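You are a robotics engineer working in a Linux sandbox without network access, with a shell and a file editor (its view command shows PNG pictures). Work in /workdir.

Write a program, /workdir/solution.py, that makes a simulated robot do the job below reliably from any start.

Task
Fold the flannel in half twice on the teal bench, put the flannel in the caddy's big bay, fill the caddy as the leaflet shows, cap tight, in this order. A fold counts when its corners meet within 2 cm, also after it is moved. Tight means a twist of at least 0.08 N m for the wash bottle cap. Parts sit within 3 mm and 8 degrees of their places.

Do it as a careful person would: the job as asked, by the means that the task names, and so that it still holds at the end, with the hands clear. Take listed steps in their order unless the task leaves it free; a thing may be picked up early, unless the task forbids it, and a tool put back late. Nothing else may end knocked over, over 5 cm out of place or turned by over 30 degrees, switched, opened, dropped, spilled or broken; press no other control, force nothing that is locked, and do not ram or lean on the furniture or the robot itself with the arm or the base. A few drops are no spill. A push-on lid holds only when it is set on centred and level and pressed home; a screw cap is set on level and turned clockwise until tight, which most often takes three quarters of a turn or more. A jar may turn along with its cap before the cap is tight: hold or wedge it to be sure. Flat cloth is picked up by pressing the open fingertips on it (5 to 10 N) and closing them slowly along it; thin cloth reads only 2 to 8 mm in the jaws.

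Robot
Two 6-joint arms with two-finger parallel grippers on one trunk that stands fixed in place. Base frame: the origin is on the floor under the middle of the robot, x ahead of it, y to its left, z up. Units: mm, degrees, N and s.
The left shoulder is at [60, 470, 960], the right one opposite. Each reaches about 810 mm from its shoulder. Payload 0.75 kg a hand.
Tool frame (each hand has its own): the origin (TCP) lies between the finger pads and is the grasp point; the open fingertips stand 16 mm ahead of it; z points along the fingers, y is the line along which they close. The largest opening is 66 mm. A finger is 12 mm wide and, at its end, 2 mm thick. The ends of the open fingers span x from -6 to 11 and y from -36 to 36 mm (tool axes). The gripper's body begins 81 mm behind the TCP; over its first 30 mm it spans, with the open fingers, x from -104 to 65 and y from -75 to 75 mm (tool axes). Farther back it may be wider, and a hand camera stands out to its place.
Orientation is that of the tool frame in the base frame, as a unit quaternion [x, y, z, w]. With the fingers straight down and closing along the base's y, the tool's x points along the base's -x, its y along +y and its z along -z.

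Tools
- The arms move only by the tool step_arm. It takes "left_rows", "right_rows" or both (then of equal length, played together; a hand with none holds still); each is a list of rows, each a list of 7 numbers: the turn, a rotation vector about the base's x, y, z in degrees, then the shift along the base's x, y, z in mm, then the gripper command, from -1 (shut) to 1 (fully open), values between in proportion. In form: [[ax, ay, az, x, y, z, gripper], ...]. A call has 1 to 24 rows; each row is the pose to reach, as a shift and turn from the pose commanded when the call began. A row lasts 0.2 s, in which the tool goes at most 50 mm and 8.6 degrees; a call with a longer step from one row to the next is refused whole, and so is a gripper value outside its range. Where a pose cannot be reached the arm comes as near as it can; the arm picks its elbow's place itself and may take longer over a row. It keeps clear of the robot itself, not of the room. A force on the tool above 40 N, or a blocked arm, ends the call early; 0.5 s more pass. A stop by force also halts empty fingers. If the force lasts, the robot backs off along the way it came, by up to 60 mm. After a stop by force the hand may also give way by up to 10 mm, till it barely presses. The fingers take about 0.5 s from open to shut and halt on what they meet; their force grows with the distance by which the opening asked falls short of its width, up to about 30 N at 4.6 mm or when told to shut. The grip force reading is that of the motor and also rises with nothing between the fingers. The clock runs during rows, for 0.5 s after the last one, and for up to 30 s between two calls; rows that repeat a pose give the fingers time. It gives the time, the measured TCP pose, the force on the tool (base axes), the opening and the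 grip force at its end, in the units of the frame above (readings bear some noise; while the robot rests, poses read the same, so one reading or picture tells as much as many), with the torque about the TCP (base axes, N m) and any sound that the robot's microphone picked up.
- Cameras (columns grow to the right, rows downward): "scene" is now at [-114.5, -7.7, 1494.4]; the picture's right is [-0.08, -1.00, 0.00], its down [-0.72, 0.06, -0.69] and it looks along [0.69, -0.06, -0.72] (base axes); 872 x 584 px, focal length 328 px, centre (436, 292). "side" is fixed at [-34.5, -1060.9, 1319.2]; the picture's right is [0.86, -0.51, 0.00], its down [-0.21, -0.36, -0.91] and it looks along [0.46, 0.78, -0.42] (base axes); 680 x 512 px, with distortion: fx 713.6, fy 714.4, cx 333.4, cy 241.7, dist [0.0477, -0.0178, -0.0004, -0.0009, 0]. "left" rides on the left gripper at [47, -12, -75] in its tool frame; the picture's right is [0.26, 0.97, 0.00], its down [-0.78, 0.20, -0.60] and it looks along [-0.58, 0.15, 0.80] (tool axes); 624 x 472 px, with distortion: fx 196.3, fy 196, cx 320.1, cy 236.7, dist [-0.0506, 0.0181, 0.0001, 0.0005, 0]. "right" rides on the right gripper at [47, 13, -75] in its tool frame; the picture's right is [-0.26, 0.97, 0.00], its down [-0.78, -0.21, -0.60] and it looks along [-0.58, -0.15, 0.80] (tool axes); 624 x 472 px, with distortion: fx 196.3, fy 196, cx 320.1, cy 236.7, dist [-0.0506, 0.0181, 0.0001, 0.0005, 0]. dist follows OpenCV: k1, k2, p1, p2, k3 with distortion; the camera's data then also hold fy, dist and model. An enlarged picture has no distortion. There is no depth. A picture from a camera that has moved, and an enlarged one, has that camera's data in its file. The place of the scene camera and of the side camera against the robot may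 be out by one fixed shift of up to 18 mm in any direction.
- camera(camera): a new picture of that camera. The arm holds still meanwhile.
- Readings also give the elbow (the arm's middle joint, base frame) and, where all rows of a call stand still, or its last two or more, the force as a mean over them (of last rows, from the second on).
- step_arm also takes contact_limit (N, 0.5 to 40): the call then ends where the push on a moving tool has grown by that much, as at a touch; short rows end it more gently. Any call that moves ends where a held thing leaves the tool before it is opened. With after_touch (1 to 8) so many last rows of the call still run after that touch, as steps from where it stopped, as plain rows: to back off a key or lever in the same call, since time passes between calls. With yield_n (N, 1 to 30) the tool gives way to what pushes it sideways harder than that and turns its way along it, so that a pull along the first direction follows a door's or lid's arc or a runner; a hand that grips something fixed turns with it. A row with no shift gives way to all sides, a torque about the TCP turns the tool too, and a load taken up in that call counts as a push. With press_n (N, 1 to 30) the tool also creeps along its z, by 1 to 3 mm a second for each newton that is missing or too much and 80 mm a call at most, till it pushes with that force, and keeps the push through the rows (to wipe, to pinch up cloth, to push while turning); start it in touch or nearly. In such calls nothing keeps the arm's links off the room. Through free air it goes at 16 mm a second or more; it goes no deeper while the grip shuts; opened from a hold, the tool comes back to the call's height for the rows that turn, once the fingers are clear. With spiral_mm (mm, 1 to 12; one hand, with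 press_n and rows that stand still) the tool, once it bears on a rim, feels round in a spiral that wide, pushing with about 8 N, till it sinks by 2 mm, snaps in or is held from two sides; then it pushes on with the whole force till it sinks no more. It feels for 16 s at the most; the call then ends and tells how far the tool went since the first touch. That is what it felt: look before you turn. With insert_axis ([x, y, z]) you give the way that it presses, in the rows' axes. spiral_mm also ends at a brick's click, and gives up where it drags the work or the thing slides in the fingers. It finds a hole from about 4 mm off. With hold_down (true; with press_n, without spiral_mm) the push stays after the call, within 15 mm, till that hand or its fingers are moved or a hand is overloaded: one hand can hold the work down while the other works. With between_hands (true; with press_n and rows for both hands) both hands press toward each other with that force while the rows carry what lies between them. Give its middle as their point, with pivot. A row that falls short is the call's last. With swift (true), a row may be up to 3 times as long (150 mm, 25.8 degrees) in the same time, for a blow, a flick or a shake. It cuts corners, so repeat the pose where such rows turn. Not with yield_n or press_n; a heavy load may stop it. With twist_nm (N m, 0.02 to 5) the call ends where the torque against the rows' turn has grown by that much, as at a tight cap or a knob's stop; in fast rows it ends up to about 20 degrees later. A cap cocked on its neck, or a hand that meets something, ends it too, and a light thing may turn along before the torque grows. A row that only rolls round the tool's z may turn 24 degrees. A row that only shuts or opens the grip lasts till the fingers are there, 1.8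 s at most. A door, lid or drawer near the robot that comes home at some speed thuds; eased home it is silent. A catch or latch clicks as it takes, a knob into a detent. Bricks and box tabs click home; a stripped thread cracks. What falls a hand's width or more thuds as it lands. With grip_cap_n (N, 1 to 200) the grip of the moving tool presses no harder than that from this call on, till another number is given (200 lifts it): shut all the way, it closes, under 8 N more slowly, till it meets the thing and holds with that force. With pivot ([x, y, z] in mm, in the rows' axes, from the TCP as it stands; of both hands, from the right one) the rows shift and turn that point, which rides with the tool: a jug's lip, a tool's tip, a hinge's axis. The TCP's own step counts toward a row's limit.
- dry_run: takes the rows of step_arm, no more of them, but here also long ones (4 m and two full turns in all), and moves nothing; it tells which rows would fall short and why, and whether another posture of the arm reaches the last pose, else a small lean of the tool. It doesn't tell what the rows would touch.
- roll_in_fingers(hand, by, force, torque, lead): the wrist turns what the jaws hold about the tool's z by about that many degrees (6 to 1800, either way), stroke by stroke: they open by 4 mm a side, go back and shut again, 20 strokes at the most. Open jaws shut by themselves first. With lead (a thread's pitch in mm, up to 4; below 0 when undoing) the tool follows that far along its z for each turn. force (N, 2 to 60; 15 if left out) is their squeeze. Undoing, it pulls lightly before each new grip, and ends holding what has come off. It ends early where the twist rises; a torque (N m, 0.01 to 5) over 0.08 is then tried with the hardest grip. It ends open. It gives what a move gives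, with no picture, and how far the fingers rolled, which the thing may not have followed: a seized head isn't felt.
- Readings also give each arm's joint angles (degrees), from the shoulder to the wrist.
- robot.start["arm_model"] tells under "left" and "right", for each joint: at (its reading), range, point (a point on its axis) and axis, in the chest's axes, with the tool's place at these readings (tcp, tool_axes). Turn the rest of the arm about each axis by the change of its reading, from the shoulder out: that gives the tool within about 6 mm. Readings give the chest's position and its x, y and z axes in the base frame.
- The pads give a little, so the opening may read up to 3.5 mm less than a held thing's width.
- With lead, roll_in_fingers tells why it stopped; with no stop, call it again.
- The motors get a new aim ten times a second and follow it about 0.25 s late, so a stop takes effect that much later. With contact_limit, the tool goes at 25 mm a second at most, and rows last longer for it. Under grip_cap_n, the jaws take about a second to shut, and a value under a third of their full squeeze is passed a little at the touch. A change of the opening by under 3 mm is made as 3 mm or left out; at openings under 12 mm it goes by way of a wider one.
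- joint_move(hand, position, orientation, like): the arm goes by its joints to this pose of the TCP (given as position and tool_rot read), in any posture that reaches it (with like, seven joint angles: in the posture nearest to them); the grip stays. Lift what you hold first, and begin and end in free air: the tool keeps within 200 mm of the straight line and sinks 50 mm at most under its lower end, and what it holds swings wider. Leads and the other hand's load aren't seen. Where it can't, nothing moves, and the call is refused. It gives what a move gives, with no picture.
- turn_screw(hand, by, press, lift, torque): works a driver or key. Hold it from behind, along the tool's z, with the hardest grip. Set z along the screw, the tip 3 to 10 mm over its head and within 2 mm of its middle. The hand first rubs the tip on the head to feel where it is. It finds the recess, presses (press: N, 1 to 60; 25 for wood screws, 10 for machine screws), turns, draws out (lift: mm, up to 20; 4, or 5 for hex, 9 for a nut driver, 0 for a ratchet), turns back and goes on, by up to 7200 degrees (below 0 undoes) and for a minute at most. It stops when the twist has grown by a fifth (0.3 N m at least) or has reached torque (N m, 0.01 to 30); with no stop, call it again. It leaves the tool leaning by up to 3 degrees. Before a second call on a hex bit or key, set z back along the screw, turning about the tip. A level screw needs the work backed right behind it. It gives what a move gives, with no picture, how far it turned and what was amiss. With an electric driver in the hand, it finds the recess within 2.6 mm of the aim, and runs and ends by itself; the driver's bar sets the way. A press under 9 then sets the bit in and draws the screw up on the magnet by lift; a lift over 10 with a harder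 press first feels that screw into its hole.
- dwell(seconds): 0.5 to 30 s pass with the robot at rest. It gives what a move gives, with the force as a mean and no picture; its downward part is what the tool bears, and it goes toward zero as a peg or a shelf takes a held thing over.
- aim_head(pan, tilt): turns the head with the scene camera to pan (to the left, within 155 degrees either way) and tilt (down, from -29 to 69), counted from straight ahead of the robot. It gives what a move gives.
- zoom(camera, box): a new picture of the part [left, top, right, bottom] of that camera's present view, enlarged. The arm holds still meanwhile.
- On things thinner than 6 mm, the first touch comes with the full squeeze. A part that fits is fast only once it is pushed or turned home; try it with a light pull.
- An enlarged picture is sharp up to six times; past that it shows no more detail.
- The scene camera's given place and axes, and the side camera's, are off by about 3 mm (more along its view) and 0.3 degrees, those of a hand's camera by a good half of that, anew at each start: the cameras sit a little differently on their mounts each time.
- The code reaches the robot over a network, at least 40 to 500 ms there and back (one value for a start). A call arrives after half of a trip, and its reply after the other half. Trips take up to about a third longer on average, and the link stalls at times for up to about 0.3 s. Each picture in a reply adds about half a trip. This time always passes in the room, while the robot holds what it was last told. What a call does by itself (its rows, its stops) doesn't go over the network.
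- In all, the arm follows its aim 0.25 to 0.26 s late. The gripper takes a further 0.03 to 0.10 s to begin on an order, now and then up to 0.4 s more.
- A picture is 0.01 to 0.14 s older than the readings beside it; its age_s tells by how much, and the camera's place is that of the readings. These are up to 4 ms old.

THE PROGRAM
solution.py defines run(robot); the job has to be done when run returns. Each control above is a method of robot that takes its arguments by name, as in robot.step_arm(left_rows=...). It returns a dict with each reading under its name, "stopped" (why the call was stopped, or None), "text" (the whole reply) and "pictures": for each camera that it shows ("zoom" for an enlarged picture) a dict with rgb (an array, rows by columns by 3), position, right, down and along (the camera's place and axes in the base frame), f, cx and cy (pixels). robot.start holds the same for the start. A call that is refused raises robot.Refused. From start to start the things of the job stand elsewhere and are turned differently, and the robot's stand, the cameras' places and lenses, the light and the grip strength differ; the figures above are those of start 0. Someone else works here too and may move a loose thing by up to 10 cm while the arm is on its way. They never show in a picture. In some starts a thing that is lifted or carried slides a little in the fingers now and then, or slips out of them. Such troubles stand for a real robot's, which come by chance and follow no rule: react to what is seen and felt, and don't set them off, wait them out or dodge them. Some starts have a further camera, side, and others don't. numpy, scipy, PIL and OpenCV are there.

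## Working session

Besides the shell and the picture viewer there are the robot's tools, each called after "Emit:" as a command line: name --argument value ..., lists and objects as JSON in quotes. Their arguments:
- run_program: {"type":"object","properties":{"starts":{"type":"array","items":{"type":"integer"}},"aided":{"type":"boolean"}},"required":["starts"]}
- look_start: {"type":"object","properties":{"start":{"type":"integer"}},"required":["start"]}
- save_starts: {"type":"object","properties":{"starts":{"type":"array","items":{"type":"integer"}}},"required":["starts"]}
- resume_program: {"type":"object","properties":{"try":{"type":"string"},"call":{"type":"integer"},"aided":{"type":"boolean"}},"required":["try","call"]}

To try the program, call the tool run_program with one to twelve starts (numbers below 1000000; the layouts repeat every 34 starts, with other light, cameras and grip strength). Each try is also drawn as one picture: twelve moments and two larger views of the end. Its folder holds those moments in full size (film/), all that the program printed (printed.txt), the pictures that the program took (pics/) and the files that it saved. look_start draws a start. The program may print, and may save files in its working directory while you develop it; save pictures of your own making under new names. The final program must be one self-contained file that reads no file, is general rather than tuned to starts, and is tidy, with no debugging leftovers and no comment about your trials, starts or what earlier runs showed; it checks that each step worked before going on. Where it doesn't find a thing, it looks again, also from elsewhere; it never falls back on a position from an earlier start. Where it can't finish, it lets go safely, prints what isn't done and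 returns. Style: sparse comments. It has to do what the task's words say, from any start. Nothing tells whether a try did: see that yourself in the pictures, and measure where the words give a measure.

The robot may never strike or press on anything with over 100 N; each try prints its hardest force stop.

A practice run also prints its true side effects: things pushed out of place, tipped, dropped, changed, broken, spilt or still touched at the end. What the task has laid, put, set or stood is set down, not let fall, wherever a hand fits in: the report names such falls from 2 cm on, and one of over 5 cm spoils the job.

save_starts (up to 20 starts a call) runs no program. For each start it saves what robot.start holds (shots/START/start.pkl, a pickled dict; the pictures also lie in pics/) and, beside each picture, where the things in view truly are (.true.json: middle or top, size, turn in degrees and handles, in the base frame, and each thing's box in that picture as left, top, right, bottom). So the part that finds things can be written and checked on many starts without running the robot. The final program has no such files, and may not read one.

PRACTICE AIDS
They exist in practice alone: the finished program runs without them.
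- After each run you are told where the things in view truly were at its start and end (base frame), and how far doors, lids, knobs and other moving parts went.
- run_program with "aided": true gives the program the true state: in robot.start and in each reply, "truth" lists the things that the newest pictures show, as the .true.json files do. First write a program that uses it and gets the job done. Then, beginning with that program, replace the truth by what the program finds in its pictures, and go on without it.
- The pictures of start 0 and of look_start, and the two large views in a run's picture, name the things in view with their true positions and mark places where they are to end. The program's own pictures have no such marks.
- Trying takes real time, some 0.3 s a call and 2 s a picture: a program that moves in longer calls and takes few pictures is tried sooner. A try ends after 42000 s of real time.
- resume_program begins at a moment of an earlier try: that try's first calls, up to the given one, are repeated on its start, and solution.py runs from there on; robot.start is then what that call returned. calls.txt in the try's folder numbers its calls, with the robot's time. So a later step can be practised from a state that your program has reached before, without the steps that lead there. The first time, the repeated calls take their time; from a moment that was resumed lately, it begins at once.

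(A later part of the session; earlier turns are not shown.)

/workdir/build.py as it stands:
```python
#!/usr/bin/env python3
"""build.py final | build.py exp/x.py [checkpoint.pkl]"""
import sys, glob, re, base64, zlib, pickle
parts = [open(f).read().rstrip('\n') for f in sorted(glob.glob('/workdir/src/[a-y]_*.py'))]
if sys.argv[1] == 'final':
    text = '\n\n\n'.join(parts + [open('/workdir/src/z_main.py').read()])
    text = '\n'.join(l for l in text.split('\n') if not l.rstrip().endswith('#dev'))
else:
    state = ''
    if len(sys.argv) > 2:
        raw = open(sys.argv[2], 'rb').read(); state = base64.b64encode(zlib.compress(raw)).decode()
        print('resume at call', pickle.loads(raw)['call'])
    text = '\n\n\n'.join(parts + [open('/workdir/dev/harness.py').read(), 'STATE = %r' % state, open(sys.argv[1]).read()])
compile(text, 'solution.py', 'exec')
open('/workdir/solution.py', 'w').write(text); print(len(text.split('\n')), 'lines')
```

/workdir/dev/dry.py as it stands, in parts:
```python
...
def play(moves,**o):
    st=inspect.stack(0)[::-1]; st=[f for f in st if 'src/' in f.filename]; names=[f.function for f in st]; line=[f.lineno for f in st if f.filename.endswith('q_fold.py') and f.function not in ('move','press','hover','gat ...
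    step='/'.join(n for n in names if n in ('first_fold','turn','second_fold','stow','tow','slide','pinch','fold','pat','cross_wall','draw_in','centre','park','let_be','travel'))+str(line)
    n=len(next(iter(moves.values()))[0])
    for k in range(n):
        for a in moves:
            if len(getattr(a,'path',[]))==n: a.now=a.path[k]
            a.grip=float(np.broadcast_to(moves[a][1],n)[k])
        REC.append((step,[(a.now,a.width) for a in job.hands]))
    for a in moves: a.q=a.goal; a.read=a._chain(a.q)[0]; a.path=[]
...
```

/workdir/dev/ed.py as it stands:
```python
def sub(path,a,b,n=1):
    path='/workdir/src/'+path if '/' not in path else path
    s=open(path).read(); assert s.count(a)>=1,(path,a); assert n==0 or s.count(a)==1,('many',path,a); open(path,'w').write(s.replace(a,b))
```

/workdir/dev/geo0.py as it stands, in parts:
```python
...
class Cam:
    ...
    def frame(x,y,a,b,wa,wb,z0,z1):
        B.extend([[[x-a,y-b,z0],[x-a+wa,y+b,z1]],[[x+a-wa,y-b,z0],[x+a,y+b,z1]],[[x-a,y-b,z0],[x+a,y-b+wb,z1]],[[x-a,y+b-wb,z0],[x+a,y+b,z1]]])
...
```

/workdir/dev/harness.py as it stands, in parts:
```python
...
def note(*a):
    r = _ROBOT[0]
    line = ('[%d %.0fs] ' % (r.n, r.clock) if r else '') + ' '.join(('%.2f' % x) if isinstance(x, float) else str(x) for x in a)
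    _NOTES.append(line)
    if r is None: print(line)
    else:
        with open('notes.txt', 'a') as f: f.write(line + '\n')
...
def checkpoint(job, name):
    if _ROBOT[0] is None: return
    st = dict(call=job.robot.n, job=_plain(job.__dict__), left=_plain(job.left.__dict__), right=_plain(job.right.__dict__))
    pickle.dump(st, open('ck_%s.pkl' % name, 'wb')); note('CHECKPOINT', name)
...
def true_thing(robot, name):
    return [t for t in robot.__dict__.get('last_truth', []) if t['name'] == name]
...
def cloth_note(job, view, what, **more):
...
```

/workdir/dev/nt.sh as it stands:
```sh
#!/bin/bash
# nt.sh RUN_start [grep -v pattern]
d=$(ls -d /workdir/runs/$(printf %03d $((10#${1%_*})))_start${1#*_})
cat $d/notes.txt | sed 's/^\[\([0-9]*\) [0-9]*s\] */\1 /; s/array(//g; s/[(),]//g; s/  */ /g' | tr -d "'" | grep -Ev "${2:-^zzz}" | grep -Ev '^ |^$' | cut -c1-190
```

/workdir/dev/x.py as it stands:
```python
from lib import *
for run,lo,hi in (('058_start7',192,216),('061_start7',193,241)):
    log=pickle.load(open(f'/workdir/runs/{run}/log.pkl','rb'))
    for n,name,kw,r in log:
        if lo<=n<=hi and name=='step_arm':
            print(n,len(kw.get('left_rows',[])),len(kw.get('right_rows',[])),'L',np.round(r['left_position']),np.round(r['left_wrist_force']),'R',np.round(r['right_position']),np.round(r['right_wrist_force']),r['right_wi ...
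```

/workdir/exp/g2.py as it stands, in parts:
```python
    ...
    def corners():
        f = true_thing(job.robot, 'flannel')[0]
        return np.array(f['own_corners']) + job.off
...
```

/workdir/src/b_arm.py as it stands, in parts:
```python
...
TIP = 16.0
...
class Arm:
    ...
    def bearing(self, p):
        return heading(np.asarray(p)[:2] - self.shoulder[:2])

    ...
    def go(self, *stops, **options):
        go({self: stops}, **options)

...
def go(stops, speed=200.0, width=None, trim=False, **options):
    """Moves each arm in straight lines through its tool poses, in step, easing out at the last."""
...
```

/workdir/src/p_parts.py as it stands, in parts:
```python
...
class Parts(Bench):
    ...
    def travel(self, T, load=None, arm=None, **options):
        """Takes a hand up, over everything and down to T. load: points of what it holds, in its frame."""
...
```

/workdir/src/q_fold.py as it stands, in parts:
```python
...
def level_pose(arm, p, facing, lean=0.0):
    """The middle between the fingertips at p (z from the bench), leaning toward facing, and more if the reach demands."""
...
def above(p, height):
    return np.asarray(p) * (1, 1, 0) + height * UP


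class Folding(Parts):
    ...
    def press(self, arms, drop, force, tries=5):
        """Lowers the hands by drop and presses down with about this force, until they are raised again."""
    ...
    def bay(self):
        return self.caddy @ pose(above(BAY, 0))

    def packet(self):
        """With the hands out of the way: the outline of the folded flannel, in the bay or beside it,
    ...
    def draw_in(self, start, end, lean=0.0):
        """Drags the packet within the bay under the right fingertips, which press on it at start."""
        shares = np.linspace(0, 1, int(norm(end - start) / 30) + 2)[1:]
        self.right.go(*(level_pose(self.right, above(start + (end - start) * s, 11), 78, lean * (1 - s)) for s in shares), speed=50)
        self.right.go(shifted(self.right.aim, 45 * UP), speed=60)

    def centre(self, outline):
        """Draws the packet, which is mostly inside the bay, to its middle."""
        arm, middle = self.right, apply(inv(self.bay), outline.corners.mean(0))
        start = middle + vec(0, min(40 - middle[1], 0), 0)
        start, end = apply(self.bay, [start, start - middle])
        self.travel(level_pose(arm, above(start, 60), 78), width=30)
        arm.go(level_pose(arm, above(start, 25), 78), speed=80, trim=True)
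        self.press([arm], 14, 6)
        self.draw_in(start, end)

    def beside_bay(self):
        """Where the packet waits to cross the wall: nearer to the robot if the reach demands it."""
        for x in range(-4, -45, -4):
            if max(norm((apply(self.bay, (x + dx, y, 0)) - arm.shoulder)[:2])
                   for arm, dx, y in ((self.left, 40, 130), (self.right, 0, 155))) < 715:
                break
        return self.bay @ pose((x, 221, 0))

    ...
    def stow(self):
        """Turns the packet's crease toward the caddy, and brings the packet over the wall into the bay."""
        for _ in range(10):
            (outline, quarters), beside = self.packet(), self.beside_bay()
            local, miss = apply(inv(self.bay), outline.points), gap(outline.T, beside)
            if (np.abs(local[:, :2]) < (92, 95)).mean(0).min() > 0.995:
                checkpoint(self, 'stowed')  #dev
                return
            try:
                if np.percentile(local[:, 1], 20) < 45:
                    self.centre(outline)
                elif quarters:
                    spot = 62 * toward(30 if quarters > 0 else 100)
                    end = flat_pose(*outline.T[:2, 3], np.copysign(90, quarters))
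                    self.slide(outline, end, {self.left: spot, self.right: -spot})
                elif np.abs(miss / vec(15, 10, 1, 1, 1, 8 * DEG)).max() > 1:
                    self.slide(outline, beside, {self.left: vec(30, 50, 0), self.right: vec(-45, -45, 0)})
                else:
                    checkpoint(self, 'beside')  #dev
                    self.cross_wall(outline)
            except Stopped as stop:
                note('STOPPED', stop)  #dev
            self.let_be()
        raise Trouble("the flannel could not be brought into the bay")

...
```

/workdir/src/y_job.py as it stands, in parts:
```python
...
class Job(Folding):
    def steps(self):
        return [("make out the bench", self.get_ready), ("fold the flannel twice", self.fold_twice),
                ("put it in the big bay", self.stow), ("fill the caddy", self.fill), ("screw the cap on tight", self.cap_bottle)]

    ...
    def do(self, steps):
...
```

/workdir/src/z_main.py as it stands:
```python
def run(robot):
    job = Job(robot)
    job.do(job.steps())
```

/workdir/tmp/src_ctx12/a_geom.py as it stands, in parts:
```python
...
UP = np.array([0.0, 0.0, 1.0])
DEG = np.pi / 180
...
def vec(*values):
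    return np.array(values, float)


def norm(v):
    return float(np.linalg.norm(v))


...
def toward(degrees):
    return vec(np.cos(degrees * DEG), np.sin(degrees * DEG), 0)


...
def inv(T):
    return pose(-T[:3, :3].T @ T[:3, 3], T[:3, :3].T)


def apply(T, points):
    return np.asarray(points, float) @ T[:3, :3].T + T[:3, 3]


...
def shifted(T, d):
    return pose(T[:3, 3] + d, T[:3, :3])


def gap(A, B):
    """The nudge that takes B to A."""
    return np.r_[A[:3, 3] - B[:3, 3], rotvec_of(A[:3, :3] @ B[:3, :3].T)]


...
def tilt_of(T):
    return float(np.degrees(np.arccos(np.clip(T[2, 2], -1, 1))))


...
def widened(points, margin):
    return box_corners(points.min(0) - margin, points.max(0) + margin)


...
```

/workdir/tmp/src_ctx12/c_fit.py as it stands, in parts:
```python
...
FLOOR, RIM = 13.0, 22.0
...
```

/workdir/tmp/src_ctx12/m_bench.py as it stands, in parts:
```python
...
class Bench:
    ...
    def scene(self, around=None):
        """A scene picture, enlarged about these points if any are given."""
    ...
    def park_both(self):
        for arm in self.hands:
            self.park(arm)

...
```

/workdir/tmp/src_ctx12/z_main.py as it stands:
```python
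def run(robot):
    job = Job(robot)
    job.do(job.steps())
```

```bash
cd /workdir/dev && ls ../runs | tail -40 | tr '\n' ' '; python3 corners.py 082_13 082_22 083_47 083_63 083_39 2>&1 | cut -c1-130
```

```text
059_start7 060_start7 061_start7 062_start7 063_start7 064_start7 065_start7 066_start13 066_start22 066_start5 067_start13 068_start13 069_start13 070_start13 071_start13 072_start13 073_start7 074_start7 075_start7 076_start7 077_start7 078_start7 079_start5 080_start7 081_start7 082_start13 082_start22 083_start39 083_start47 083_start63 084_start63 085_start63 086_start63 087_start63 088_start63 089_start63 090_start63 091_start63 092_start63 093_start63 == 082_13
069 unrolled  A-B [-15   5  15]  D-C [-11  -8  17]
074 flannel   A-B [-15   5  15]  D-C [-11  -8  17]
086 flannel   A-B [-7  7 13]  D-C [-5 -8 15]
115 unrolled  A[ 0 6 0]        D[ -11 23  3]    C[ -8 5 17]      zB 2 max 26 (2d 25)
120 flannel   A[ 0 6 0]        D[ -11 23  3]    C[ -8 5 17]      zB 2 max 26 (2d 25)
121 packet    A[ 0 6 0]        D[ -11 23  3]    C[ -8 5 17]      zB 2 max 26 (2d 25)
138 packet    A[ 2 7 0]        D[ -9 24 4]      C[ -7 9 16]      zB 1 max 26 (2d 25)
155 packet    A[ 0 8 0]        D[ -10 24  4]    C[ -7 10 15]     zB 1 max 27 (2d 26)
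173 pressed   A[ 1 7 0]        D[ -10 19  0]    C[ -6 4 5]       zB 1 max 21 (2d 21)
181 packet    A[ 1 12 0]       D[ -10 19  5]    C[ -7 6 12]      zB 9 max 22 (2d 21)
== 082_22
078 unrolled  A-B [-9  6 15]  D-C [-8 -8 16]
083 flannel   A-B [-9  6 15]  D-C [-8 -8 16]
095 flannel   A-B [-4  6 12]  D-C [-5 -7 16]
139 unrolled  A[ 3 8 0]        D[ -7 17 2]      C[ -7 7 16]      zB 1 max 19 (2d 18)
144 flannel   A[ 3 8 0]        D[ -7 17 2]      C[ -7 7 16]      zB 1 max 19 (2d 18)
145 packet    A[ 3 8 0]        D[ -7 17 2]      C[ -7 7 16]      zB 1 max 19 (2d 18)
165 packet    A[ 3 8 0]        D[ -6 18 1]      C[ -5 6 15]      zB 1 max 19 (2d 19)
185 packet    A[ 3 9 0]        D[ -4 20 2]      C[ -4 9 13]      zB 1 max 20 (2d 20)
204 pressed   A[ 2 11 0]       D[ -6 18 1]      C[ -2 5 10]      zB 1 max 19 (2d 19)
212 packet    A[ 3 16 0]       D[ -3 19 2]      C[ -1 8 12]      zB 9 max 19 (2d 19)
== 083_47
070 unrolled  A-B [2 0 8]  D-C [ 2 -7 13]
075 flannel   A-B [2 0 8]  D-C [ 2 -7 13]
088 flannel   A-B [0 4 9]  D-C [ 3 -6 10]
122 unrolled  A[ 2 3 2]        D[ -2 11 11]     C[ -4 -2 12]     zB 1 max 16 (2d 13)
127 flannel   A[ 2 3 2]        D[ -2 11 11]     C[ -4 -2 12]     zB 1 max 16 (2d 13)
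128 packet    A[ 2 3 2]        D[ -2 11 11]     C[ -4 -2 12]     zB 1 max 16 (2d 13)
146 packet    A[ 2 5 2]        D[ -1 11 12]     C[ -2 -1 12]     zB 1 max 16 (2d 12)
163 packet    A[ 3 4 2]        D[ -2 12 10]     C[ -2 -1 11]     zB 1 max 16 (2d 13)
181 pressed   A[ 2 4 1]        D[ -4 14 4]      C[ -3 1 11]      zB 1 max 15 (2d 14)
189 packet    A[ 2 8 2]        D[ -3 11 10]     C[ 0 -4 11]      zB 9 max 15 (2d 15)
383 packet    A[ 3 8 2]        D[ -2 11 10]     C[ 0 -4 11]      zB 9 max 15 (2d 15)
== 083_63
077 unrolled  A-B [ 5 -1  6]  D-C [-2 -8 14]
082 flannel   A-B [ 5 -1  6]  D-C [-2 -8 14]
095 flannel   A-B [5 3 7]  D-C [-1 -6 12]
126 unrolled  A[ 7 2 1]        D[ 2 9 2]        C[ 1 -5 17]      zB 1 max 21 (2d 14)
131 flannel   A[ 7 2 1]        D[ 2 9 2]        C[ 1 -5 17]      zB 1 max 21 (2d 14)
132 packet    A[ 7 2 1]        D[ 2 9 2]        C[ 1 -5 17]      zB 1 max 21 (2d 14)
149 packet    A[ 7 2 1]        D[ 2 10 2]       C[ 4 -5 16]      zB 1 max 21 (2d 15)
166 packet    A[ 7 1 1]        D[ 3 9 2]        C[ 4 -3 14]      zB 1 max 17 (2d 12)
184 pressed   A[ 7 3 1]        D[ 2 9 3]        C[ 4 0 7]        zB 1 max 10 (2d 9)
192 packet    A[ 8 7 2]        D[ 3 10 2]       C[ 7 -7 13]      zB 9 max 21 (2d 17)
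371 packet    A[ 7 7 1]        D[ 2 11 2]       C[ 7 -7 13]      zB 9 max 22 (2d 19)
== 083_39
078 unrolled  A-B [1 0 5]  D-C [ 2 -8 13]
083 flannel   A-B [1 0 5]  D-C [ 2 -8 13]
095 flannel   A-B [1 2 7]  D-C [ 3 -7 10]
125 unrolled  A[ 3 3 1]        D[ 0 13 2]       C[ -12  8 18]    zB 1 max 23 (2d 16)
130 flannel   A[ 3 3 1]        D[ 0 13 2]       C[ -12  8 18]    zB 1 max 23 (2d 16)
131 packet    A[ 3 3 1]        D[ 0 13 2]       C[ -12  8 18]    zB 1 max 23 (2d 16)
148 packet    A[ 2 4 1]        D[ 0 15 2]       C[ -6 7 18]      zB 1 max 20 (2d 15)
165 packet    A[ 3 4 1]        D[ 0 15 2]       C[ -6 8 18]      zB 1 max 20 (2d 15)
183 pressed   A[ 3 4 1]        D[ -1 16 0]      C[ -7 13 11]     zB 1 max 18 (2d 16)
191 packet    A[ 4 3 1]        D[ 0 19 1]       C[ -1 6 13]      zB 9 max 19 (2d 19)
354 packet    A[ 4 3 1]        D[ 1 19 1]       C[ -1 7 13]      zB 9 max 19 (2d 19)
```

```bash
cd /workdir && cat src/f_flannel.py; cat dev/kv2.py dev/zc.py
```

```text
# ---------------------------------------------------------------- seeing the flannel

HALF = 151.5
SQUARE = np.array([[-1, 1, 0], [-1, -1, 0], [1, -1, 0], [1, 1, 0]], float)


def redness(view):
    way, strength, _ = tones(view)
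    return strength * np.cos(way * DEG)


def cream(view, near):
    """How much each pixel looks like one of the flannel's cream lines."""
    way, _, light = tones(view)
    red, ridge = redness(view), light - cv2.GaussianBlur(light, (0, 0), 7 * view.scale(near))
    return (np.clip(np.minimum(red - 0.24, 0.66 - red) / 0.08, 0, 1) * np.clip(ridge / 0.12, 0, 1)
            * (way < -12) * ~view.hidden).astype(np.float32)


def flannel_points(view, low, high, height, least=0.45, step=1.0):
    """The points of the bench's plan that the flannel covers within these bounds."""
    plan = Plan(low, high, step)
    red, valid = plan.warp(view, BENCH + height, redness(view))
    labels, count = ndimage.label(closed(ndimage.binary_opening((red > least) & valid), 7 / step))
    sizes = np.bincount(labels.ravel())[1:]
    points = plan.xy[labels == sizes.argmax() + 1] if count else np.zeros((0, 2))
    return np.c_[points, np.full(len(points), BENCH)]


class Outline:
    """The flannel's outline: its pose, half sizes, and corners from near left round by near right."""

    def __init__(self, points):
        middle, size, turn = cv2.minAreaRect(points[:, :2].astype(np.float32))
        local = apply(inv(flat_pose(*middle, wrap(turn, 90))), points)
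        self.points, self.half = points, np.ptp(local, axis=0) / 2
        self.corners = points[(local @ SQUARE.T).argmax(0)]

    @property
    def yaw(self):
        near_left, near_right, far_right, far_left = self.corners
        return heading(far_left + far_right - near_left - near_right + np.cross(near_left + far_left - near_right - far_right, UP))

    @property
    def T(self):
        return flat_pose(*self.corners.mean(0)[:2], self.yaw)

    def measures(self, short, long, within):
        return np.abs(2 * np.sort(self.half[:2]) - (short, long)).max() < within

    def complete(self):
        """Makes up, from the other three, a corner of the open flannel whose tip is hidden."""
        excess = self.corners.T @ (1, -1, 1, -1)
        for k in (0, 2):
            if excess @ unit(self.corners[k - 2] - self.corners[k]) > 3:
                self.corners[k] -= excess


def laid_on(ends, marks, T):
    """The level pose that lays two ends, which have the pose T within it, on these marks."""
    ends = apply(T, ends)
    turn = flat_pose(0, 0, heading(marks[0] - marks[1]) - heading(ends[0] - ends[1]), 0)
    return pose(marks.mean(0)) @ turn @ pose(-ends.mean(0))


def corner_in(view, guess, ahead, inward, height, inset, within):
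    """Where the near edge and a side edge meet, going by their first centimetres; None if that does not show."""
    span = 40 + max(within, 30)
    points = flannel_points(view, guess - span, guess + span, height, step=0.7)
    if len(points) < 1000:
        return None
    a, b = points @ ahead, points @ inward
    tip = (a + b).argmin()
    near, side = a[np.abs(b - b[tip] - inset) < 6].min(), b[np.abs(a - a[tip] - 18) < 10].min()
    corner = ahead * near + inward * side + UP * BENCH
    beside = corner + UP * height + np.array([inset * inward - 4 * ahead, 18 * ahead - 4 * inward])
    return corner if norm(corner - guess) < within and view.sees(view.project(beside)).all() else None


class Pattern:
    """The open flannel's corners and cream lines in its own frame. They show where a layer lies, either side up."""

    def __init__(self, view, outline):
        self.T = outline.T
        plan = Plan(outline.corners.min(0), outline.corners.max(0), 2.5)
        lines = plan.xy[plan.warp(view, BENCH + 2, cream(view, outline.T[:3, 3]))[0] > 0.6]
        self.corners = apply(inv(self.T), outline.corners)
        self.lines = apply(inv(self.T), np.c_[lines, np.full(len(lines), BENCH)])
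        across = apply(inv(self.T), outline.points)
        across = across[np.abs(across[:, 0]) < 8, 1]
        self.middles = np.array([[0, across.max(), 0], [0, across.min(), 0]])

    def patch(self, low, high):
        lines = self.lines[((self.lines[:, :2] > low) & (self.lines[:, :2] < high)).all(1)]
        return lines[::len(lines) // 400 + 1]

    def find(self, view, guess, low, high, reach=22.0):
        """The pose, near guess, of the flat patch between these bounds, and how much of its lines shows there."""
        points = apply(guess, self.patch(low, high))
        middle = points.mean(0)
        like = cv2.GaussianBlur(cream(view, middle), (0, 0), 1.5 * view.scale(middle))
        best, step = np.zeros(3), vec(reach, reach, 8 * DEG)
        for count in (6, 2, 2, 2, 2):
            step = step / count
            draws = best + lattice((-count,) * 3, (count,) * 3, 1) * step
            turned = (points - middle)[:, :2] @ (1, 1j) * np.exp(1j * draws[:, 2:]) + draws[:, :2] @ [[1], [1j]]
            pixels = view.project(middle + np.stack([turned.real, turned.imag, np.zeros(turned.shape)], -1))
            scores = (view.pick(like, pixels) * view.sees(pixels, 0)).mean(1)
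            best = draws[scores.argmax()]
        return pose(middle + np.r_[best[:2], 0], rot(UP * best[2])) @ pose(-middle) @ guess, float(scores.max())
# kv2.py cols width RUN_start:call,call ... [crop=x0,y0,x1,y1 fractions]
from lib import *
cols,w=int(sys.argv[1]),int(sys.argv[2]); ims=[];names=[]
for a in sys.argv[3:]:
    rs,sel=a.split(':'); r,s=rs.split('_'); sel=sel.split(',')
    calls=[int(x) for x in sel if x.isdigit()] or None; whats=[x for x in sel if not x.isdigit()]
    for v,k in kept_views(int(r),int(s),calls):
        if whats and k.get('what') not in whats: continue
        im=bgr(v.rgb); ims.append(cv2.resize(im,(w,int(w*.68)),interpolation=cv2.INTER_AREA)); names.append(rs+' '+k['file'][-7:-4]+' '+str(k.get('what')))
save(montage(ims,cols,names,1.0)); print(len(ims))
# zc.py cols w half RUN_start:calls ... crop of kept views about the true corners
from lib import *
cols,w,half=int(sys.argv[1]),int(sys.argv[2]),float(sys.argv[3]); ims=[];names=[]
for spec in sys.argv[4:]:
    rs,sel=spec.split(':'); r,s=rs.split('_'); sel=sel.split(',')
    calls=[int(a) for a in sel if a.isdigit()] or None; whats=[a for a in sel if not a.isdigit()]
    for v,k in kept_views(int(r),int(s),calls):
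        if whats and k.get('what') not in whats: continue
        t=[t for t in k.get('truth') or [] if t['name']=='flannel']; c=[t for t in k.get('truth') or [] if t['name']=='record care caddy']
        if not t: continue
        P=np.array(t[0]['own_corners']); off=np.zeros(3)
        cks=sorted(glob.glob(run_dir(int(r),int(s))+'/ck_*.pkl'))
        if c and cks: off=np.r_[pickle.load(open(cks[0],'rb'))['job']['caddy'][:2,3]-c[0]['centre'][:2],0]
        P=P+off; m=P.mean(0); u=v.project(m[None])[0]; h=half*v.scale(m); f=w/(2*h)
        M=np.array([[f,0,w/2-f*u[0]],[0,f,w*.4-f*u[1]]]); im=cv2.warpAffine(bgr(v.rgb),M,(w,int(w*.8)),flags=cv2.INTER_CUBIC)
        for n,p in zip('ADCB',v.project(P)):
            q=(M@np.r_[p,1]).astype(int); cv2.circle(im,tuple(int(a) for a in q),2,(0,255,0),-1); cv2.putText(im,n,(int(q[0])+4,int(q[1])+12),0,.4,(0,255,0),1)
        ims.append(im); names.append(rs+' '+k['file'][-7:-4]+' '+str(k.get('what')))
save(montage(ims,cols,names,1.0)); print(len(ims))
```

```bash
cd /workdir && cat > exp/t1.py <<'EOF'
def true_corners(job):
    f = true_thing(job.robot, 'flannel')
    return np.array(f[0]['own_corners']) + job.off

def peek(job, what='look'):
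    cloth_note(job, job.scene(widened(job.bay[None, :3, 3], 130)), what)
    note('   in bay', apply(inv(job.bay), true_corners(job)).round().tolist())

def experiment(job):
    R = job.right
    outline, quarters = job.packet()
    for X, Y, MORE in TRIALS:
        edge = apply(inv(job.bay), outline.corners)[3, 1]
        start, end = apply(job.bay, [(X, Y, 0), (X, Y + 97 - edge + MORE, 0)])
        job.travel(level_pose(R, above(start, 60), 78), arm=R, width=30)
        R.go(level_pose(R, above(start, 25), 78), speed=80, trim=True)
        job.press([R], 14, 6)
        peek(job)
        R.go(level_pose(R, above(end, 11), 78), speed=25)
        peek(job)
        R.go(shifted(R.aim, 45 * UP), speed=60)
        outline, quarters = job.packet()
        note('   in bay', apply(inv(job.bay), true_corners(job)).round().tolist())
TRIALS = [(20, 0, 10), (20, 0, 10)]
EOF
./build.py exp/t1.py runs/083_start63/ck_stowed.pkl
```

```text
resume at call 192
2281 lines
```

Emit:
resume_program --try "083_start63" --call 192 --aided true

```text
start 63: the program ran to its end; ended at 481 s after 21 calls; force stops 0; side effects: none; picture: runs/094_start63/film.png
truly, at the start (base frame, mm): flannel middle [504.0, 295.0, 741.0], its own corners [[400.0, 491.0, 741.0], [312.0, 202.0, 741.0], [600.0, 107.0, 741.0], [689.0, 396.0, 743.0]], 100% lying open; teal bench top [620.0, 80.0, 740.0], turned -90.0 degrees; caddy's big bay top [551.0, -70.0, 748.0], turned -90.0 degrees; velvet record brush middle [423.0, -326.0, 758.0], turned -174.0 degrees; record wash bottle middle [437.0, -256.0, 780.0], turned 109.0 degrees; record weight middle [337.0, -250.0, 758.0], turned -115.0 degrees; spindle adapter middle [545.0, -431.0, 749.0], turned 11.0 degrees; spindle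 adapter middle [527.0, -244.0, 749.0], turned -9.0 degrees; stylus brush middle [650.0, -312.0, 760.0], turned -111.0 degrees; wash bottle cap middle [413.0, -438.0, 749.0], turned -100.0 degrees; record care caddy middle [485.0, -70.0, 761.0], turned -90.0 degrees; brush stand middle [595.0, -235.0, 749.0], turned 180.0 degrees
truly, at the end (base frame, mm): flannel middle [555.0, -41.0, 753.0], its own corners [[625.0, 25.0, 749.0], [618.0, 26.0, 752.0], [623.0, 19.0, 775.0], [618.0, 24.0, 749.0]], 26% lying open; teal bench top [620.0, 80.0, 740.0], turned -90.0 degrees; caddy's big bay top [551.0, -70.0, 748.0], turned -90.0 degrees; velvet record brush middle [423.0, -326.0, 758.0], turned -174.0 degrees; record wash bottle middle [437.0, -256.0, 780.0], turned 109.0 degrees; record weight middle [337.0, -250.0, 758.0], turned -115.0 degrees; spindle adapter middle [545.0, -431.0, 749.0], turned 11.0 degrees; spindle adapter middle [527.0, -244.0, 749.0], turned -9.0 degrees; stylus brush middle [650.0, -312.0, 760.0], turned -111.0 degrees; wash bottle cap middle [413.0, -438.0, 749.0], turned -100.0 degrees
```

```bash
cd /workdir/dev && ./nt.sh 094_63 'TRUE|follow'; python3 corners.py 094_63; python3 kv2.py 3 500 94_63:look,packet
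```

```text
193 packet [[-77.0 66.0] [-74.0 -65.0] [69.0 -79.0] [64.0 75.0]] [157.92 158.94] 0.30 58.09
196 press [right 9.9 push 6.0 f 5.6 [-10.6 -6.5]]
197 in bay [[66.0 76.0 11.0] [61.0 79.0 11.0] [65.0 62.0 20.0] [58.0 69.0 9.0]]
199 in bay [[73.0 96.0 9.0] [66.0 96.0 14.0] [71.0 86.0 28.0] [65.0 94.0 9.0]]
203 packet [[-71.0 93.0] [-66.0 -43.0] [76.0 -53.0] [87.0 86.0]] [162.29 151.19] -2.29 71.02
203 in bay [[73.0 96.0 9.0] [66.0 96.0 14.0] [71.0 85.0 27.0] [65.0 94.0 9.0]]
206 press [right 9.6 push 6.0 f 5.8 [-10.1 -5.6]]
207 in bay [[73.0 96.0 9.0] [66.0 96.0 14.0] [71.0 85.0 26.0] [65.0 94.0 9.0]]
209 in bay [[73.0 95.0 9.0] [66.0 96.0 12.0] [69.0 84.0 44.0] [65.0 94.0 9.0]]
213 packet [[-72.0 93.0] [-60.0 -42.0] [85.0 -46.0] [94.0 91.0]] [169. 143.72] -0.29 69.91
213 in bay [[73.0 95.0 9.0] [66.0 96.0 12.0] [71.0 89.0 35.0] [66.0 94.0 9.0]]
213 END wall 69.61 cpu 2.93
== 094_63
193 packet    A[ 8 7 2]        D[ 3 10 2]       C[ 7 -7 13]      zB 9 max 21 (2d 17)
197 look      A[ 8 7 2]        D[ 3 10 2]       C[ 7 -7 11]      zB 9 max 20 (2d 17)
199 look      A[ 8 2 0]        D[ 1 2 5]        C[ 6 -8 19]      zB 9 max 22 (2d 11)
203 packet    A[ 8 2 0]        D[ 1 2 5]        C[ 6 -9 18]      zB 9 max 21 (2d 12)
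207 look      A[ 8 2 0]        D[ 1 2 5]        C[ 6 -9 17]      zB 9 max 20 (2d 12)
209 look      A[ 8 2 0]        D[ 1 2 3]        C[  5 -10 35]    zB 9 max 37 (2d 12)
213 packet    A[ 7 1 0]        D[ 0 2 3]        C[ 5 -5 26]      zB 9 max 27 (2d 9)
7
```

View /workdir/tmp/a.png

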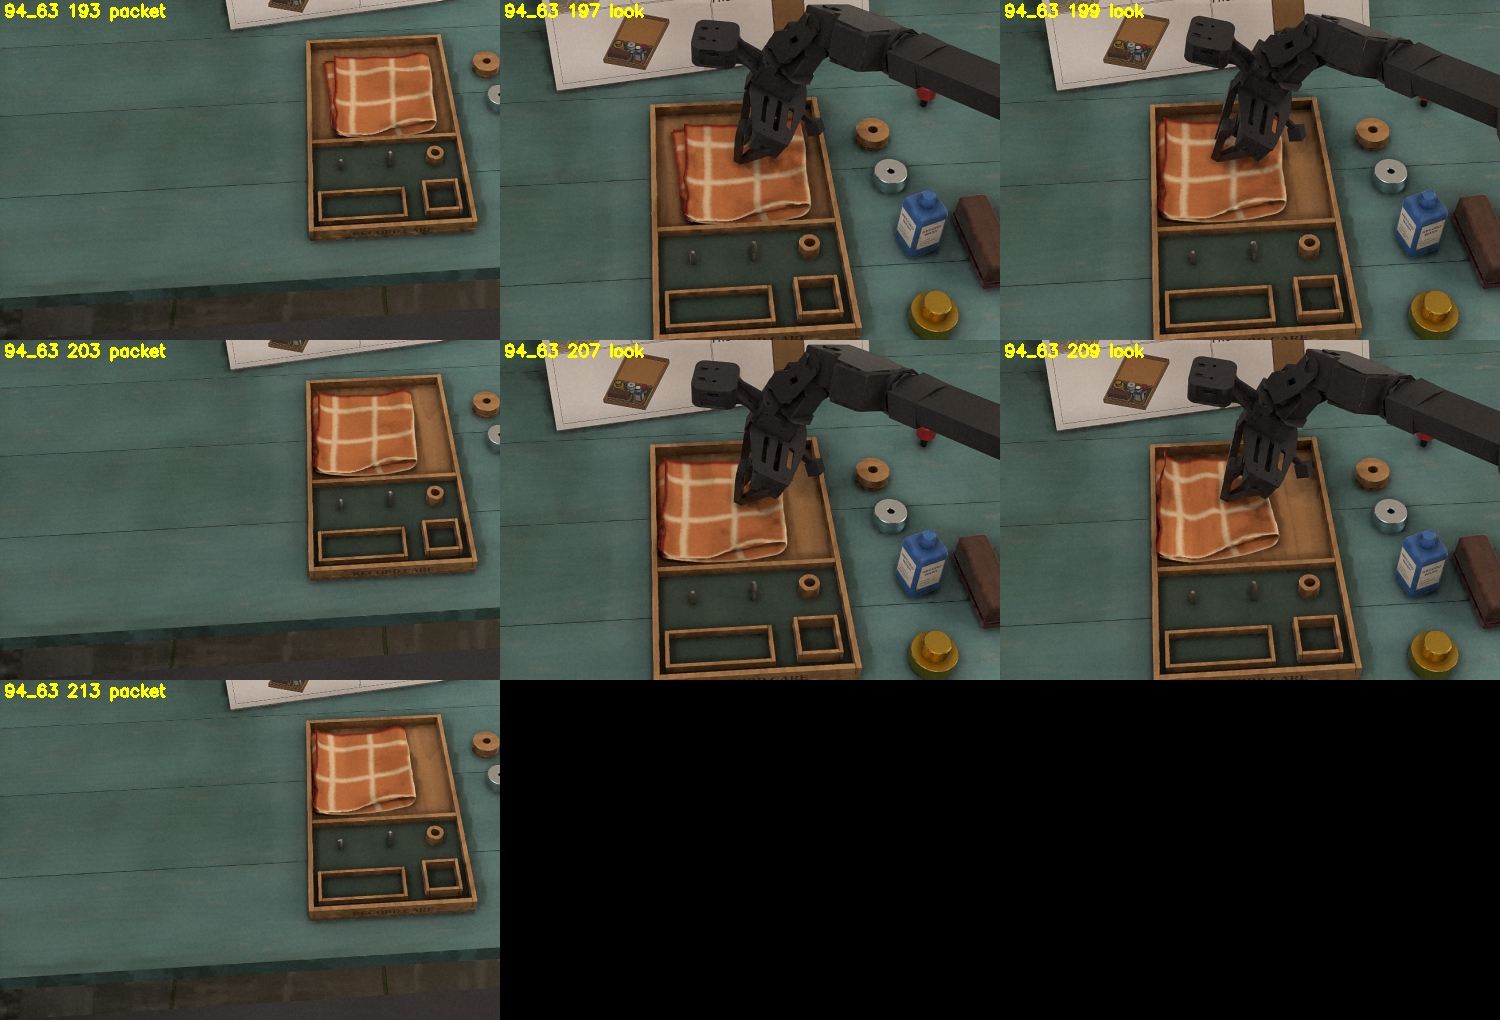

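```bash
cd /workdir && cat > exp/t2.py <<'EOF'
def true_corners(job):
    f = true_thing(job.robot, 'flannel')
    return np.array(f[0]['own_corners']) + job.off

def peek(job, what='look'):
    cloth_note(job, job.scene(widened(job.bay[None, :3, 3], 130)), what)
    note('   in bay', apply(inv(job.bay), true_corners(job)).round().tolist())

def pat(job, spot):
    arm = min(job.hands, key=lambda arm: norm((spot - arm.shoulder)[:2]))
    def at(h): return level_pose(arm, above(spot, h), arm.bearing(spot), 20)
    note('pat', arm.side, norm((spot - arm.shoulder)[:2]), 180 - tilt_of(at(10)))
    job.travel(at(55), arm=arm, width=0)
    arm.go(at(30), speed=60, trim=True)
    job.press([arm], 20, 4, 2)
    peek(job)
    note('   tip', apply(inv(job.bay), apply(arm.T, (4, 0, TIP))))
    arm.go(at(55), speed=60)
    peek(job)

def experiment(job):
    R = job.right
    outline, quarters = job.packet()
    X, Y, MORE = 20, 0, 7
    far, edge, _ = apply(inv(job.bay), outline.corners)[3]
    start, end, back = apply(job.bay, [(X, Y, 0), (X, Y + 97 - edge + MORE, 0), (X + 62 - far, Y + 80 - edge, 0)])
    job.travel(level_pose(R, above(start, 60), 78), arm=R, width=30)
    R.go(level_pose(R, above(start, 25), 78), speed=80, trim=True)
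    job.press([R], 14, 6)
    R.go(level_pose(R, above(end, 11), 78), speed=25)
    peek(job)
    R.go(level_pose(R, above(back, 11), 78), speed=25)
    peek(job)
    R.go(shifted(R.aim, 45 * UP), speed=60)
    outline, quarters = job.packet()
    note('   in bay', apply(inv(job.bay), true_corners(job)).round().tolist())
    pat(job, outline.corners[3] + job.bay[:3, :3] @ (-12, -14, 0))
    outline, quarters = job.packet()
EOF
./build.py exp/t2.py runs/083_start63/ck_stowed.pkl
```

```text
resume at call 192
2295 lines
```

Emit:
resume_program --try "083_start63" --call 192 --aided true

```text
start 63: the program ran to its end; ended at 482 s after 22 calls; force stops 0; side effects: none; picture: runs/095_start63/film.png
truly, at the start (base frame, mm): flannel middle [504.0, 295.0, 741.0], its own corners [[400.0, 491.0, 741.0], [312.0, 202.0, 741.0], [600.0, 107.0, 741.0], [689.0, 396.0, 743.0]], 100% lying open; teal bench top [620.0, 80.0, 740.0], turned -90.0 degrees; caddy's big bay top [551.0, -70.0, 748.0], turned -90.0 degrees; velvet record brush middle [423.0, -326.0, 758.0], turned -174.0 degrees; record wash bottle middle [437.0, -256.0, 780.0], turned 109.0 degrees; record weight middle [337.0, -250.0, 758.0], turned -115.0 degrees; spindle adapter middle [545.0, -431.0, 749.0], turned 11.0 degrees; spindle adapter middle [527.0, -244.0, 749.0], turned -9.0 degrees; stylus brush middle [650.0, -312.0, 760.0], turned -111.0 degrees; wash bottle cap middle [413.0, -438.0, 749.0], turned -100.0 degrees; record care caddy middle [485.0, -70.0, 761.0], turned -90.0 degrees; brush stand middle [595.0, -235.0, 749.0], turned 180.0 degrees
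truly, at the end (base frame, mm): flannel middle [547.0, -60.0, 752.0], its own corners [[621.0, 15.0, 751.0], [616.0, 16.0, 751.0], [620.0, 1.0, 760.0], [614.0, 8.0, 749.0]], 27% lying open; teal bench top [620.0, 80.0, 740.0], turned -90.0 degrees; caddy's big bay top [551.0, -70.0, 748.0], turned -90.0 degrees; velvet record brush middle [423.0, -326.0, 758.0], turned -174.0 degrees; record wash bottle middle [437.0, -256.0, 780.0], turned 109.0 degrees; record weight middle [337.0, -250.0, 758.0], turned -115.0 degrees; spindle adapter middle [545.0, -431.0, 749.0], turned 11.0 degrees; spindle adapter middle [527.0, -244.0, 749.0], turned -9.0 degrees; stylus brush middle [650.0, -312.0, 760.0], turned -111.0 degrees; wash bottle cap middle [413.0, -438.0, 749.0], turned -100.0 degrees
```

```bash
cd /workdir/dev && ./nt.sh 095_63 'TRUE|follow'; python3 corners.py 095_63; python3 kv2.py 3 500 95_63:look,packet
```

```text
193 packet [[-78.0 65.0] [-74.0 -65.0] [69.0 -79.0] [63.0 75.0]] [158. 159.92] 0.61 56.98
196 press [right 9.8 push 6.0 f 6.0 [-11. -6.5]]
198 in bay [[74.0 96.0 9.0] [68.0 96.0 11.0] [72.0 86.0 21.0] [66.0 91.0 9.0]]
200 in bay [[66.0 83.0 11.0] [61.0 84.0 12.0] [65.0 69.0 20.0] [59.0 76.0 9.0]]
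204 packet [[-76.0 77.0] [-78.0 -55.0] [67.0 -73.0] [65.0 82.0]] [157.6 156.99] -1.30 57.57
204 in bay [[67.0 83.0 11.0] [61.0 84.0 12.0] [66.0 68.0 21.0] [59.0 76.0 9.0]]
204 pat right 720.39 40.50
207 press [right 11.1 push 4.0 f 1.5 [-6.5 -5.5]]
208 press [right 10.6 push 6.5 f 1.8 [2.9 3.4]]
209 in bay [[70.0 85.0 10.0] [64.0 86.0 13.0] [69.0 72.0 15.0] [63.0 79.0 9.0]]
209 tip [54.75 69.32 14.42]
211 in bay [[69.0 85.0 11.0] [64.0 86.0 11.0] [68.0 71.0 20.0] [62.0 78.0 9.0]]
214 packet [[-74.0 79.0] [-72.0 -56.0] [70.0 -70.0] [68.0 84.0]] [158.17 157.97] -0.50 59.50
214 END wall 82.53 cpu 2.77
== 095_63
193 packet    A[ 8 7 2]        D[ 3 10 2]       C[ 7 -7 13]      zB 9 max 21 (2d 17)
198 look      A[ 8 5 0]        D[ 2 5 2]        C[ 6 -5 12]      zB 9 max 16 (2d 11)
200 look      A[ 7 7 2]        D[ 2 8 3]        C[ 6 -7 11]      zB 9 max 17 (2d 16)
204 packet    A[ 8 7 2]        D[ 2 8 3]        C[ 7 -8 12]      zB 9 max 19 (2d 17)
209 look      A[ 7 6 1]        D[ 1 7 4]        C[ 6 -7 6]       zB 9 max 15 (2d 15)
211 look      A[ 7 7 2]        D[ 2 8 2]        C[ 6 -7 11]      zB 9 max 18 (2d 16)
214 packet    A[ 7 7 2]        D[ 2 8 2]        C[ 6 -7 11]      zB 9 max 18 (2d 16)
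7
```

```bash
cd /workdir && cat > exp/t3.py <<'EOF'
def true_corners(job):
    f = true_thing(job.robot, 'flannel')
    return np.array(f[0]['own_corners']) + job.off

def peek(job, what='look'):
    cloth_note(job, job.scene(widened(job.bay[None, :3, 3], 130)), what)
    note('   in bay', apply(inv(job.bay), true_corners(job)).round().tolist())

def pat(job, spot):
    arm = min(job.hands, key=lambda arm: norm((spot - arm.shoulder)[:2]))
    def at(h): return level_pose(arm, above(spot, h), arm.bearing(spot), 20)
    note('pat', arm.side, norm((spot - arm.shoulder)[:2]), 180 - tilt_of(at(10)))
    job.travel(at(55), arm=arm, width=0)
    arm.go(at(36), speed=60, trim=True)
    job.press([arm], 26, 4, 2)
    peek(job)
    note('   tip', apply(inv(job.bay), apply(arm.T, (4, 0, TIP))))
    arm.go(at(55), speed=60)
    peek(job)

def experiment(job):
    R = job.right
    outline, quarters = job.packet()
    for X, Y, MORE in TRIALS:
        far, edge, _ = apply(inv(job.bay), outline.corners)[3]
        start, end = apply(job.bay, [(X, Y, 0), (X + 60 - far, Y + 97 - edge + MORE, 0)])
        job.travel(level_pose(R, above(start, 60), 78), arm=R, width=30)
        R.go(level_pose(R, above(start, 25), 78), speed=80, trim=True)
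        job.press([R], 14, 6)
        R.go(level_pose(R, above(end, 11), 78), speed=25)
        R.go(shifted(R.aim, 45 * UP), speed=60)
        job.park_both()
        peek(job)
        pat(job, apply(job.bay, (50, 80, 0)))
        outline, quarters = job.packet()
TRIALS = [(20, 0, 11), (20, 0, 10)]
EOF
./build.py exp/t3.py runs/083_start63/ck_stowed.pkl
```

```text
resume at call 192
2293 lines
```

Emit:
resume_program --try "083_start63" --call 192 --aided true

```text
start 63: the program ran to its end; ended at 519 s after 36 calls; force stops 0; side effects: none; picture: runs/096_start63/film.png
truly, at the start (base frame, mm): flannel middle [504.0, 295.0, 741.0], its own corners [[400.0, 491.0, 741.0], [312.0, 202.0, 741.0], [600.0, 107.0, 741.0], [689.0, 396.0, 743.0]], 100% lying open; teal bench top [620.0, 80.0, 740.0], turned -90.0 degrees; caddy's big bay top [551.0, -70.0, 748.0], turned -90.0 degrees; velvet record brush middle [423.0, -326.0, 758.0], turned -174.0 degrees; record wash bottle middle [437.0, -256.0, 780.0], turned 109.0 degrees; record weight middle [337.0, -250.0, 758.0], turned -115.0 degrees; spindle adapter middle [545.0, -431.0, 749.0], turned 11.0 degrees; spindle adapter middle [527.0, -244.0, 749.0], turned -9.0 degrees; stylus brush middle [650.0, -312.0, 760.0], turned -111.0 degrees; wash bottle cap middle [413.0, -438.0, 749.0], turned -100.0 degrees; record care caddy middle [485.0, -70.0, 761.0], turned -90.0 degrees; brush stand middle [595.0, -235.0, 749.0], turned 180.0 degrees
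truly, at the end (base frame, mm): flannel middle [546.0, -45.0, 752.0], its own corners [[627.0, 23.0, 751.0], [620.0, 24.0, 752.0], [623.0, 10.0, 759.0], [619.0, 19.0, 749.0]], 27% lying open; teal bench top [620.0, 80.0, 740.0], turned -90.0 degrees; caddy's big bay top [551.0, -70.0, 748.0], turned -90.0 degrees; velvet record brush middle [423.0, -326.0, 758.0], turned -174.0 degrees; record wash bottle middle [437.0, -256.0, 780.0], turned 109.0 degrees; record weight middle [337.0, -250.0, 758.0], turned -115.0 degrees; spindle adapter middle [545.0, -431.0, 749.0], turned 11.0 degrees; spindle adapter middle [527.0, -244.0, 749.0], turned -9.0 degrees; stylus brush middle [650.0, -312.0, 760.0], turned -111.0 degrees; wash bottle cap middle [413.0, -438.0, 749.0], turned -100.0 degrees
```

```bash
cd /workdir/dev && ./nt.sh 096_63 'TRUE|follow'; python3 corners.py 096_63; python3 kv2.py 3 500 96_63:look,packet
```

```text
193 packet [[-78.0 65.0] [-74.0 -65.0] [69.0 -79.0] [63.0 75.0]] [158. 159.92] 0.61 56.89
196 press [right 9.8 push 6.0 f 6.1 [-10.2 -6.8]]
201 in bay [[72.0 96.0 10.0] [65.0 96.0 12.0] [68.0 85.0 31.0] [63.0 95.0 9.0]]
201 pat left 713.01 37.00
204 press [left 11.5 push 4.0 f 3.8 [-10.2 8.7]]
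205 in bay [[75.0 94.0 10.0] [68.0 94.0 12.0] [69.0 87.0 18.0] [66.0 92.0 9.0]]
205 tip [50.53 80.74 15.06]
207 in bay [[74.0 96.0 11.0] [68.0 96.0 12.0] [71.0 86.0 20.0] [66.0 92.0 9.0]]
210 packet [[-71.0 95.0] [-74.0 -37.0] [70.0 -56.0] [73.0 95.0]] [157.2 152.83] -2.51 63.38
213 press [right 9.8 push 6.0 f 6.3 [-9.1 -6.3]]
218 in bay [[72.0 96.0 10.0] [66.0 96.0 12.0] [68.0 83.0 20.0] [64.0 92.0 9.0]]
218 pat left 713.02 37.00
221 press [left 11.8 push 4.0 f 2.1 [-8.6 7.3]]
222 press [left 11.6 push 5.9 f 3.5 [ 2.5 -2.7]]
223 in bay [[77.0 91.0 10.0] [70.0 92.0 12.0] [71.0 81.0 17.0] [68.0 88.0 9.0]]
223 tip [51.71 79.18 15.21]
225 in bay [[75.0 93.0 11.0] [68.0 94.0 12.0] [71.0 80.0 19.0] [67.0 89.0 9.0]]
228 packet [[-70.0 97.0] [-79.0 -36.0] [63.0 -60.0] [74.0 92.0]] [158.29 156.37] -4.90 60.11
228 END wall 120.65 cpu 3.21
== 096_63
193 packet    A[ 8 7 2]        D[ 3 10 2]       C[ 7 -7 13]      zB 9 max 21 (2d 17)
201 look      A[ 9 1 1]        D[ 2 1 3]        C[  5 -10 22]    zB 9 max 25 (2d 12)
205 look      A[ 9 2 1]        D[ 2 2 3]        C[ 3 -5 9]       zB 9 max 12 (2d 9)
207 look      A[ 8 4 2]        D[ 2 4 3]        C[ 5 -6 11]      zB 9 max 14 (2d 10)
210 packet    A[ 8 4 2]        D[ 2 4 3]        C[ 5 -6 11]      zB 9 max 14 (2d 10)
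218 look      A[ 8 4 1]        D[ 2 4 3]        C[ 5 -9 11]      zB 9 max 17 (2d 14)
223 look      A[ 9 4 1]        D[ 2 4 3]        C[ 4 -7 8]       zB 9 max 14 (2d 12)
225 look      A[ 8 5 2]        D[ 1 5 3]        C[ 5 -9 10]      zB 9 max 16 (2d 14)
228 packet    A[ 8 5 2]        D[ 1 5 3]        C[ 5 -9 10]      zB 9 max 16 (2d 14)
9
```

```bash
cd /workdir/dev && cat > /tmp/e.py <<'EOF'
from ed import sub
sub('q_fold.py', '''    def centre(self, outline):
        """Draws the packet, which is mostly inside the bay, to its middle."""
        arm, middle = self.right, apply(inv(self.bay), outline.corners.mean(0))
        start = middle + vec(0, min(40 - middle[1], 0), 0)
        start, end = apply(self.bay, [start, start - middle])
        self.travel(level_pose(arm, above(start, 60), 78), width=30)
        arm.go(level_pose(arm, above(start, 25), 78), speed=80, trim=True)
        self.press([arm], 14, 6)
        self.draw_in(start, end)
''', '''    def shift_in_bay(self, spot, shift):
        """Drags the packet by a spot of it; both in the bay's frame."""
        arm, (start, end) = self.right, apply(self.bay, [spot, spot + shift])
        self.travel(level_pose(arm, above(start, 60), 78), width=30)
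        arm.go(level_pose(arm, above(start, 25), 78), speed=80, trim=True)
        self.press([arm], 14, 6)
        self.draw_in(start, end)

    def pat(self, outline, floor):
        """Pats down the loose corners, which curl up."""
        corner = outline.corners[3] - 14 * toward(outline.yaw + 90)
        arm = min(self.hands, key=lambda arm: norm(corner - arm.shoulder))
        for back in range(12, 40, 2):
            spot = corner - back * toward(outline.yaw)
            high, near, low = (level_pose(arm, above(spot, floor + height), arm.bearing(spot), 15) for height in (48, 28, 2))
            if tilt_of(low) > 134:
                break
        note('  pat', arm.side, back, 180 - tilt_of(low))  #dev
        self.travel(high, arm=arm, width=0)
        arm.go(near, speed=60, trim=True)
        self.press([arm], 26, 4, 2)
        cloth_note(self, self.scene(widened(outline.corners, 60)), 'patted')  #dev
        arm.go(high, speed=60)

    def knock_up(self, outline):
        """Knocks the packet's loose edges into line against the bay's left wall."""
        far, edge, _ = apply(inv(self.bay), outline.corners[3])
        self.shift_in_bay(vec(far - 45, edge - 75, 0), vec(60 - far, 107 - edge, 0))
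        self.pat(self.packet()[0], FLOOR)
''')
sub('q_fold.py', '''        for _ in range(10):
            (outline, quarters), beside = self.packet(), self.beside_bay()
            local, miss = apply(inv(self.bay), outline.points), gap(outline.T, beside)
            if (np.abs(local[:, :2]) < (92, 95)).mean(0).min() > 0.995:
                checkpoint(self, 'stowed')  #dev
                return
            try:
                if np.percentile(local[:, 1], 20) < 45:
                    self.centre(outline)
                elif quarters:
''', '''        patted = knocked = False
        for _ in range(14):
            (outline, quarters), beside = self.packet(), self.beside_bay()
            local, miss = apply(inv(self.bay), outline.points), gap(outline.T, beside)
            middle, inside = local.mean(0), (np.abs(local[:, :2]) < (92, 100)).mean(0).min() > 0.995
            if inside and (knocked or quarters):
                checkpoint(self, 'stowed')  #dev
                return
            try:
                if inside:
                    checkpoint(self, 'inside')  #dev
                    knocked = True
                    self.knock_up(outline)
                elif np.percentile(local[:, 1], 20) < 45:
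                    self.shift_in_bay(np.minimum(middle, (90, 40, 0)), -middle)
                elif quarters:
''')
sub('q_fold.py', '''                elif np.abs(miss / vec(15, 10, 1, 1, 1, 8 * DEG)).max() > 1:
''', '''                elif not patted:
                    patted = True
                    self.pat(outline, 0)
                elif np.abs(miss / vec(15, 10, 1, 1, 1, 8 * DEG)).max() > 1:
''')
EOF
python3 /tmp/e.py; grep -n "def tilt_of" -A3 ../src/*.py; grep -n "^FLOOR\|FLOOR =\|FLOOR," ../src/*.py | head -3; cd .. && cat > exp/st.py <<'EOF'
def experiment(job):
    job.do(job.steps()[2:3])
EOF
./build.py exp/st.py runs/083_start47/ck_stowed.pkl
```

```text
../src/a_geom.py:114:def tilt_of(T):
../src/a_geom.py-115-    return float(np.degrees(np.arccos(np.clip(T[2, 2], -1, 1))))
../src/a_geom.py-116-
../src/a_geom.py-117-
../src/c_fit.py:99:FLOOR, RIM = 13.0, 22.0
../src/c_fit.py:113:                 + frame_walls(LONG_FRAME, 21.8, 54.8, 3.9, FLOOR, RIM - 0.05)
../src/c_fit.py:114:                 + frame_walls(SQUARE_FRAME, 22.57, 22.57, 3.9, FLOOR, 28), float)
resume at call 189
2259 linesTraceback (most recent call last):
  File "/tmp/e.py", line 1, in <module>
    from ed import sub
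ModuleNotFoundError: No module named 'ed'
```

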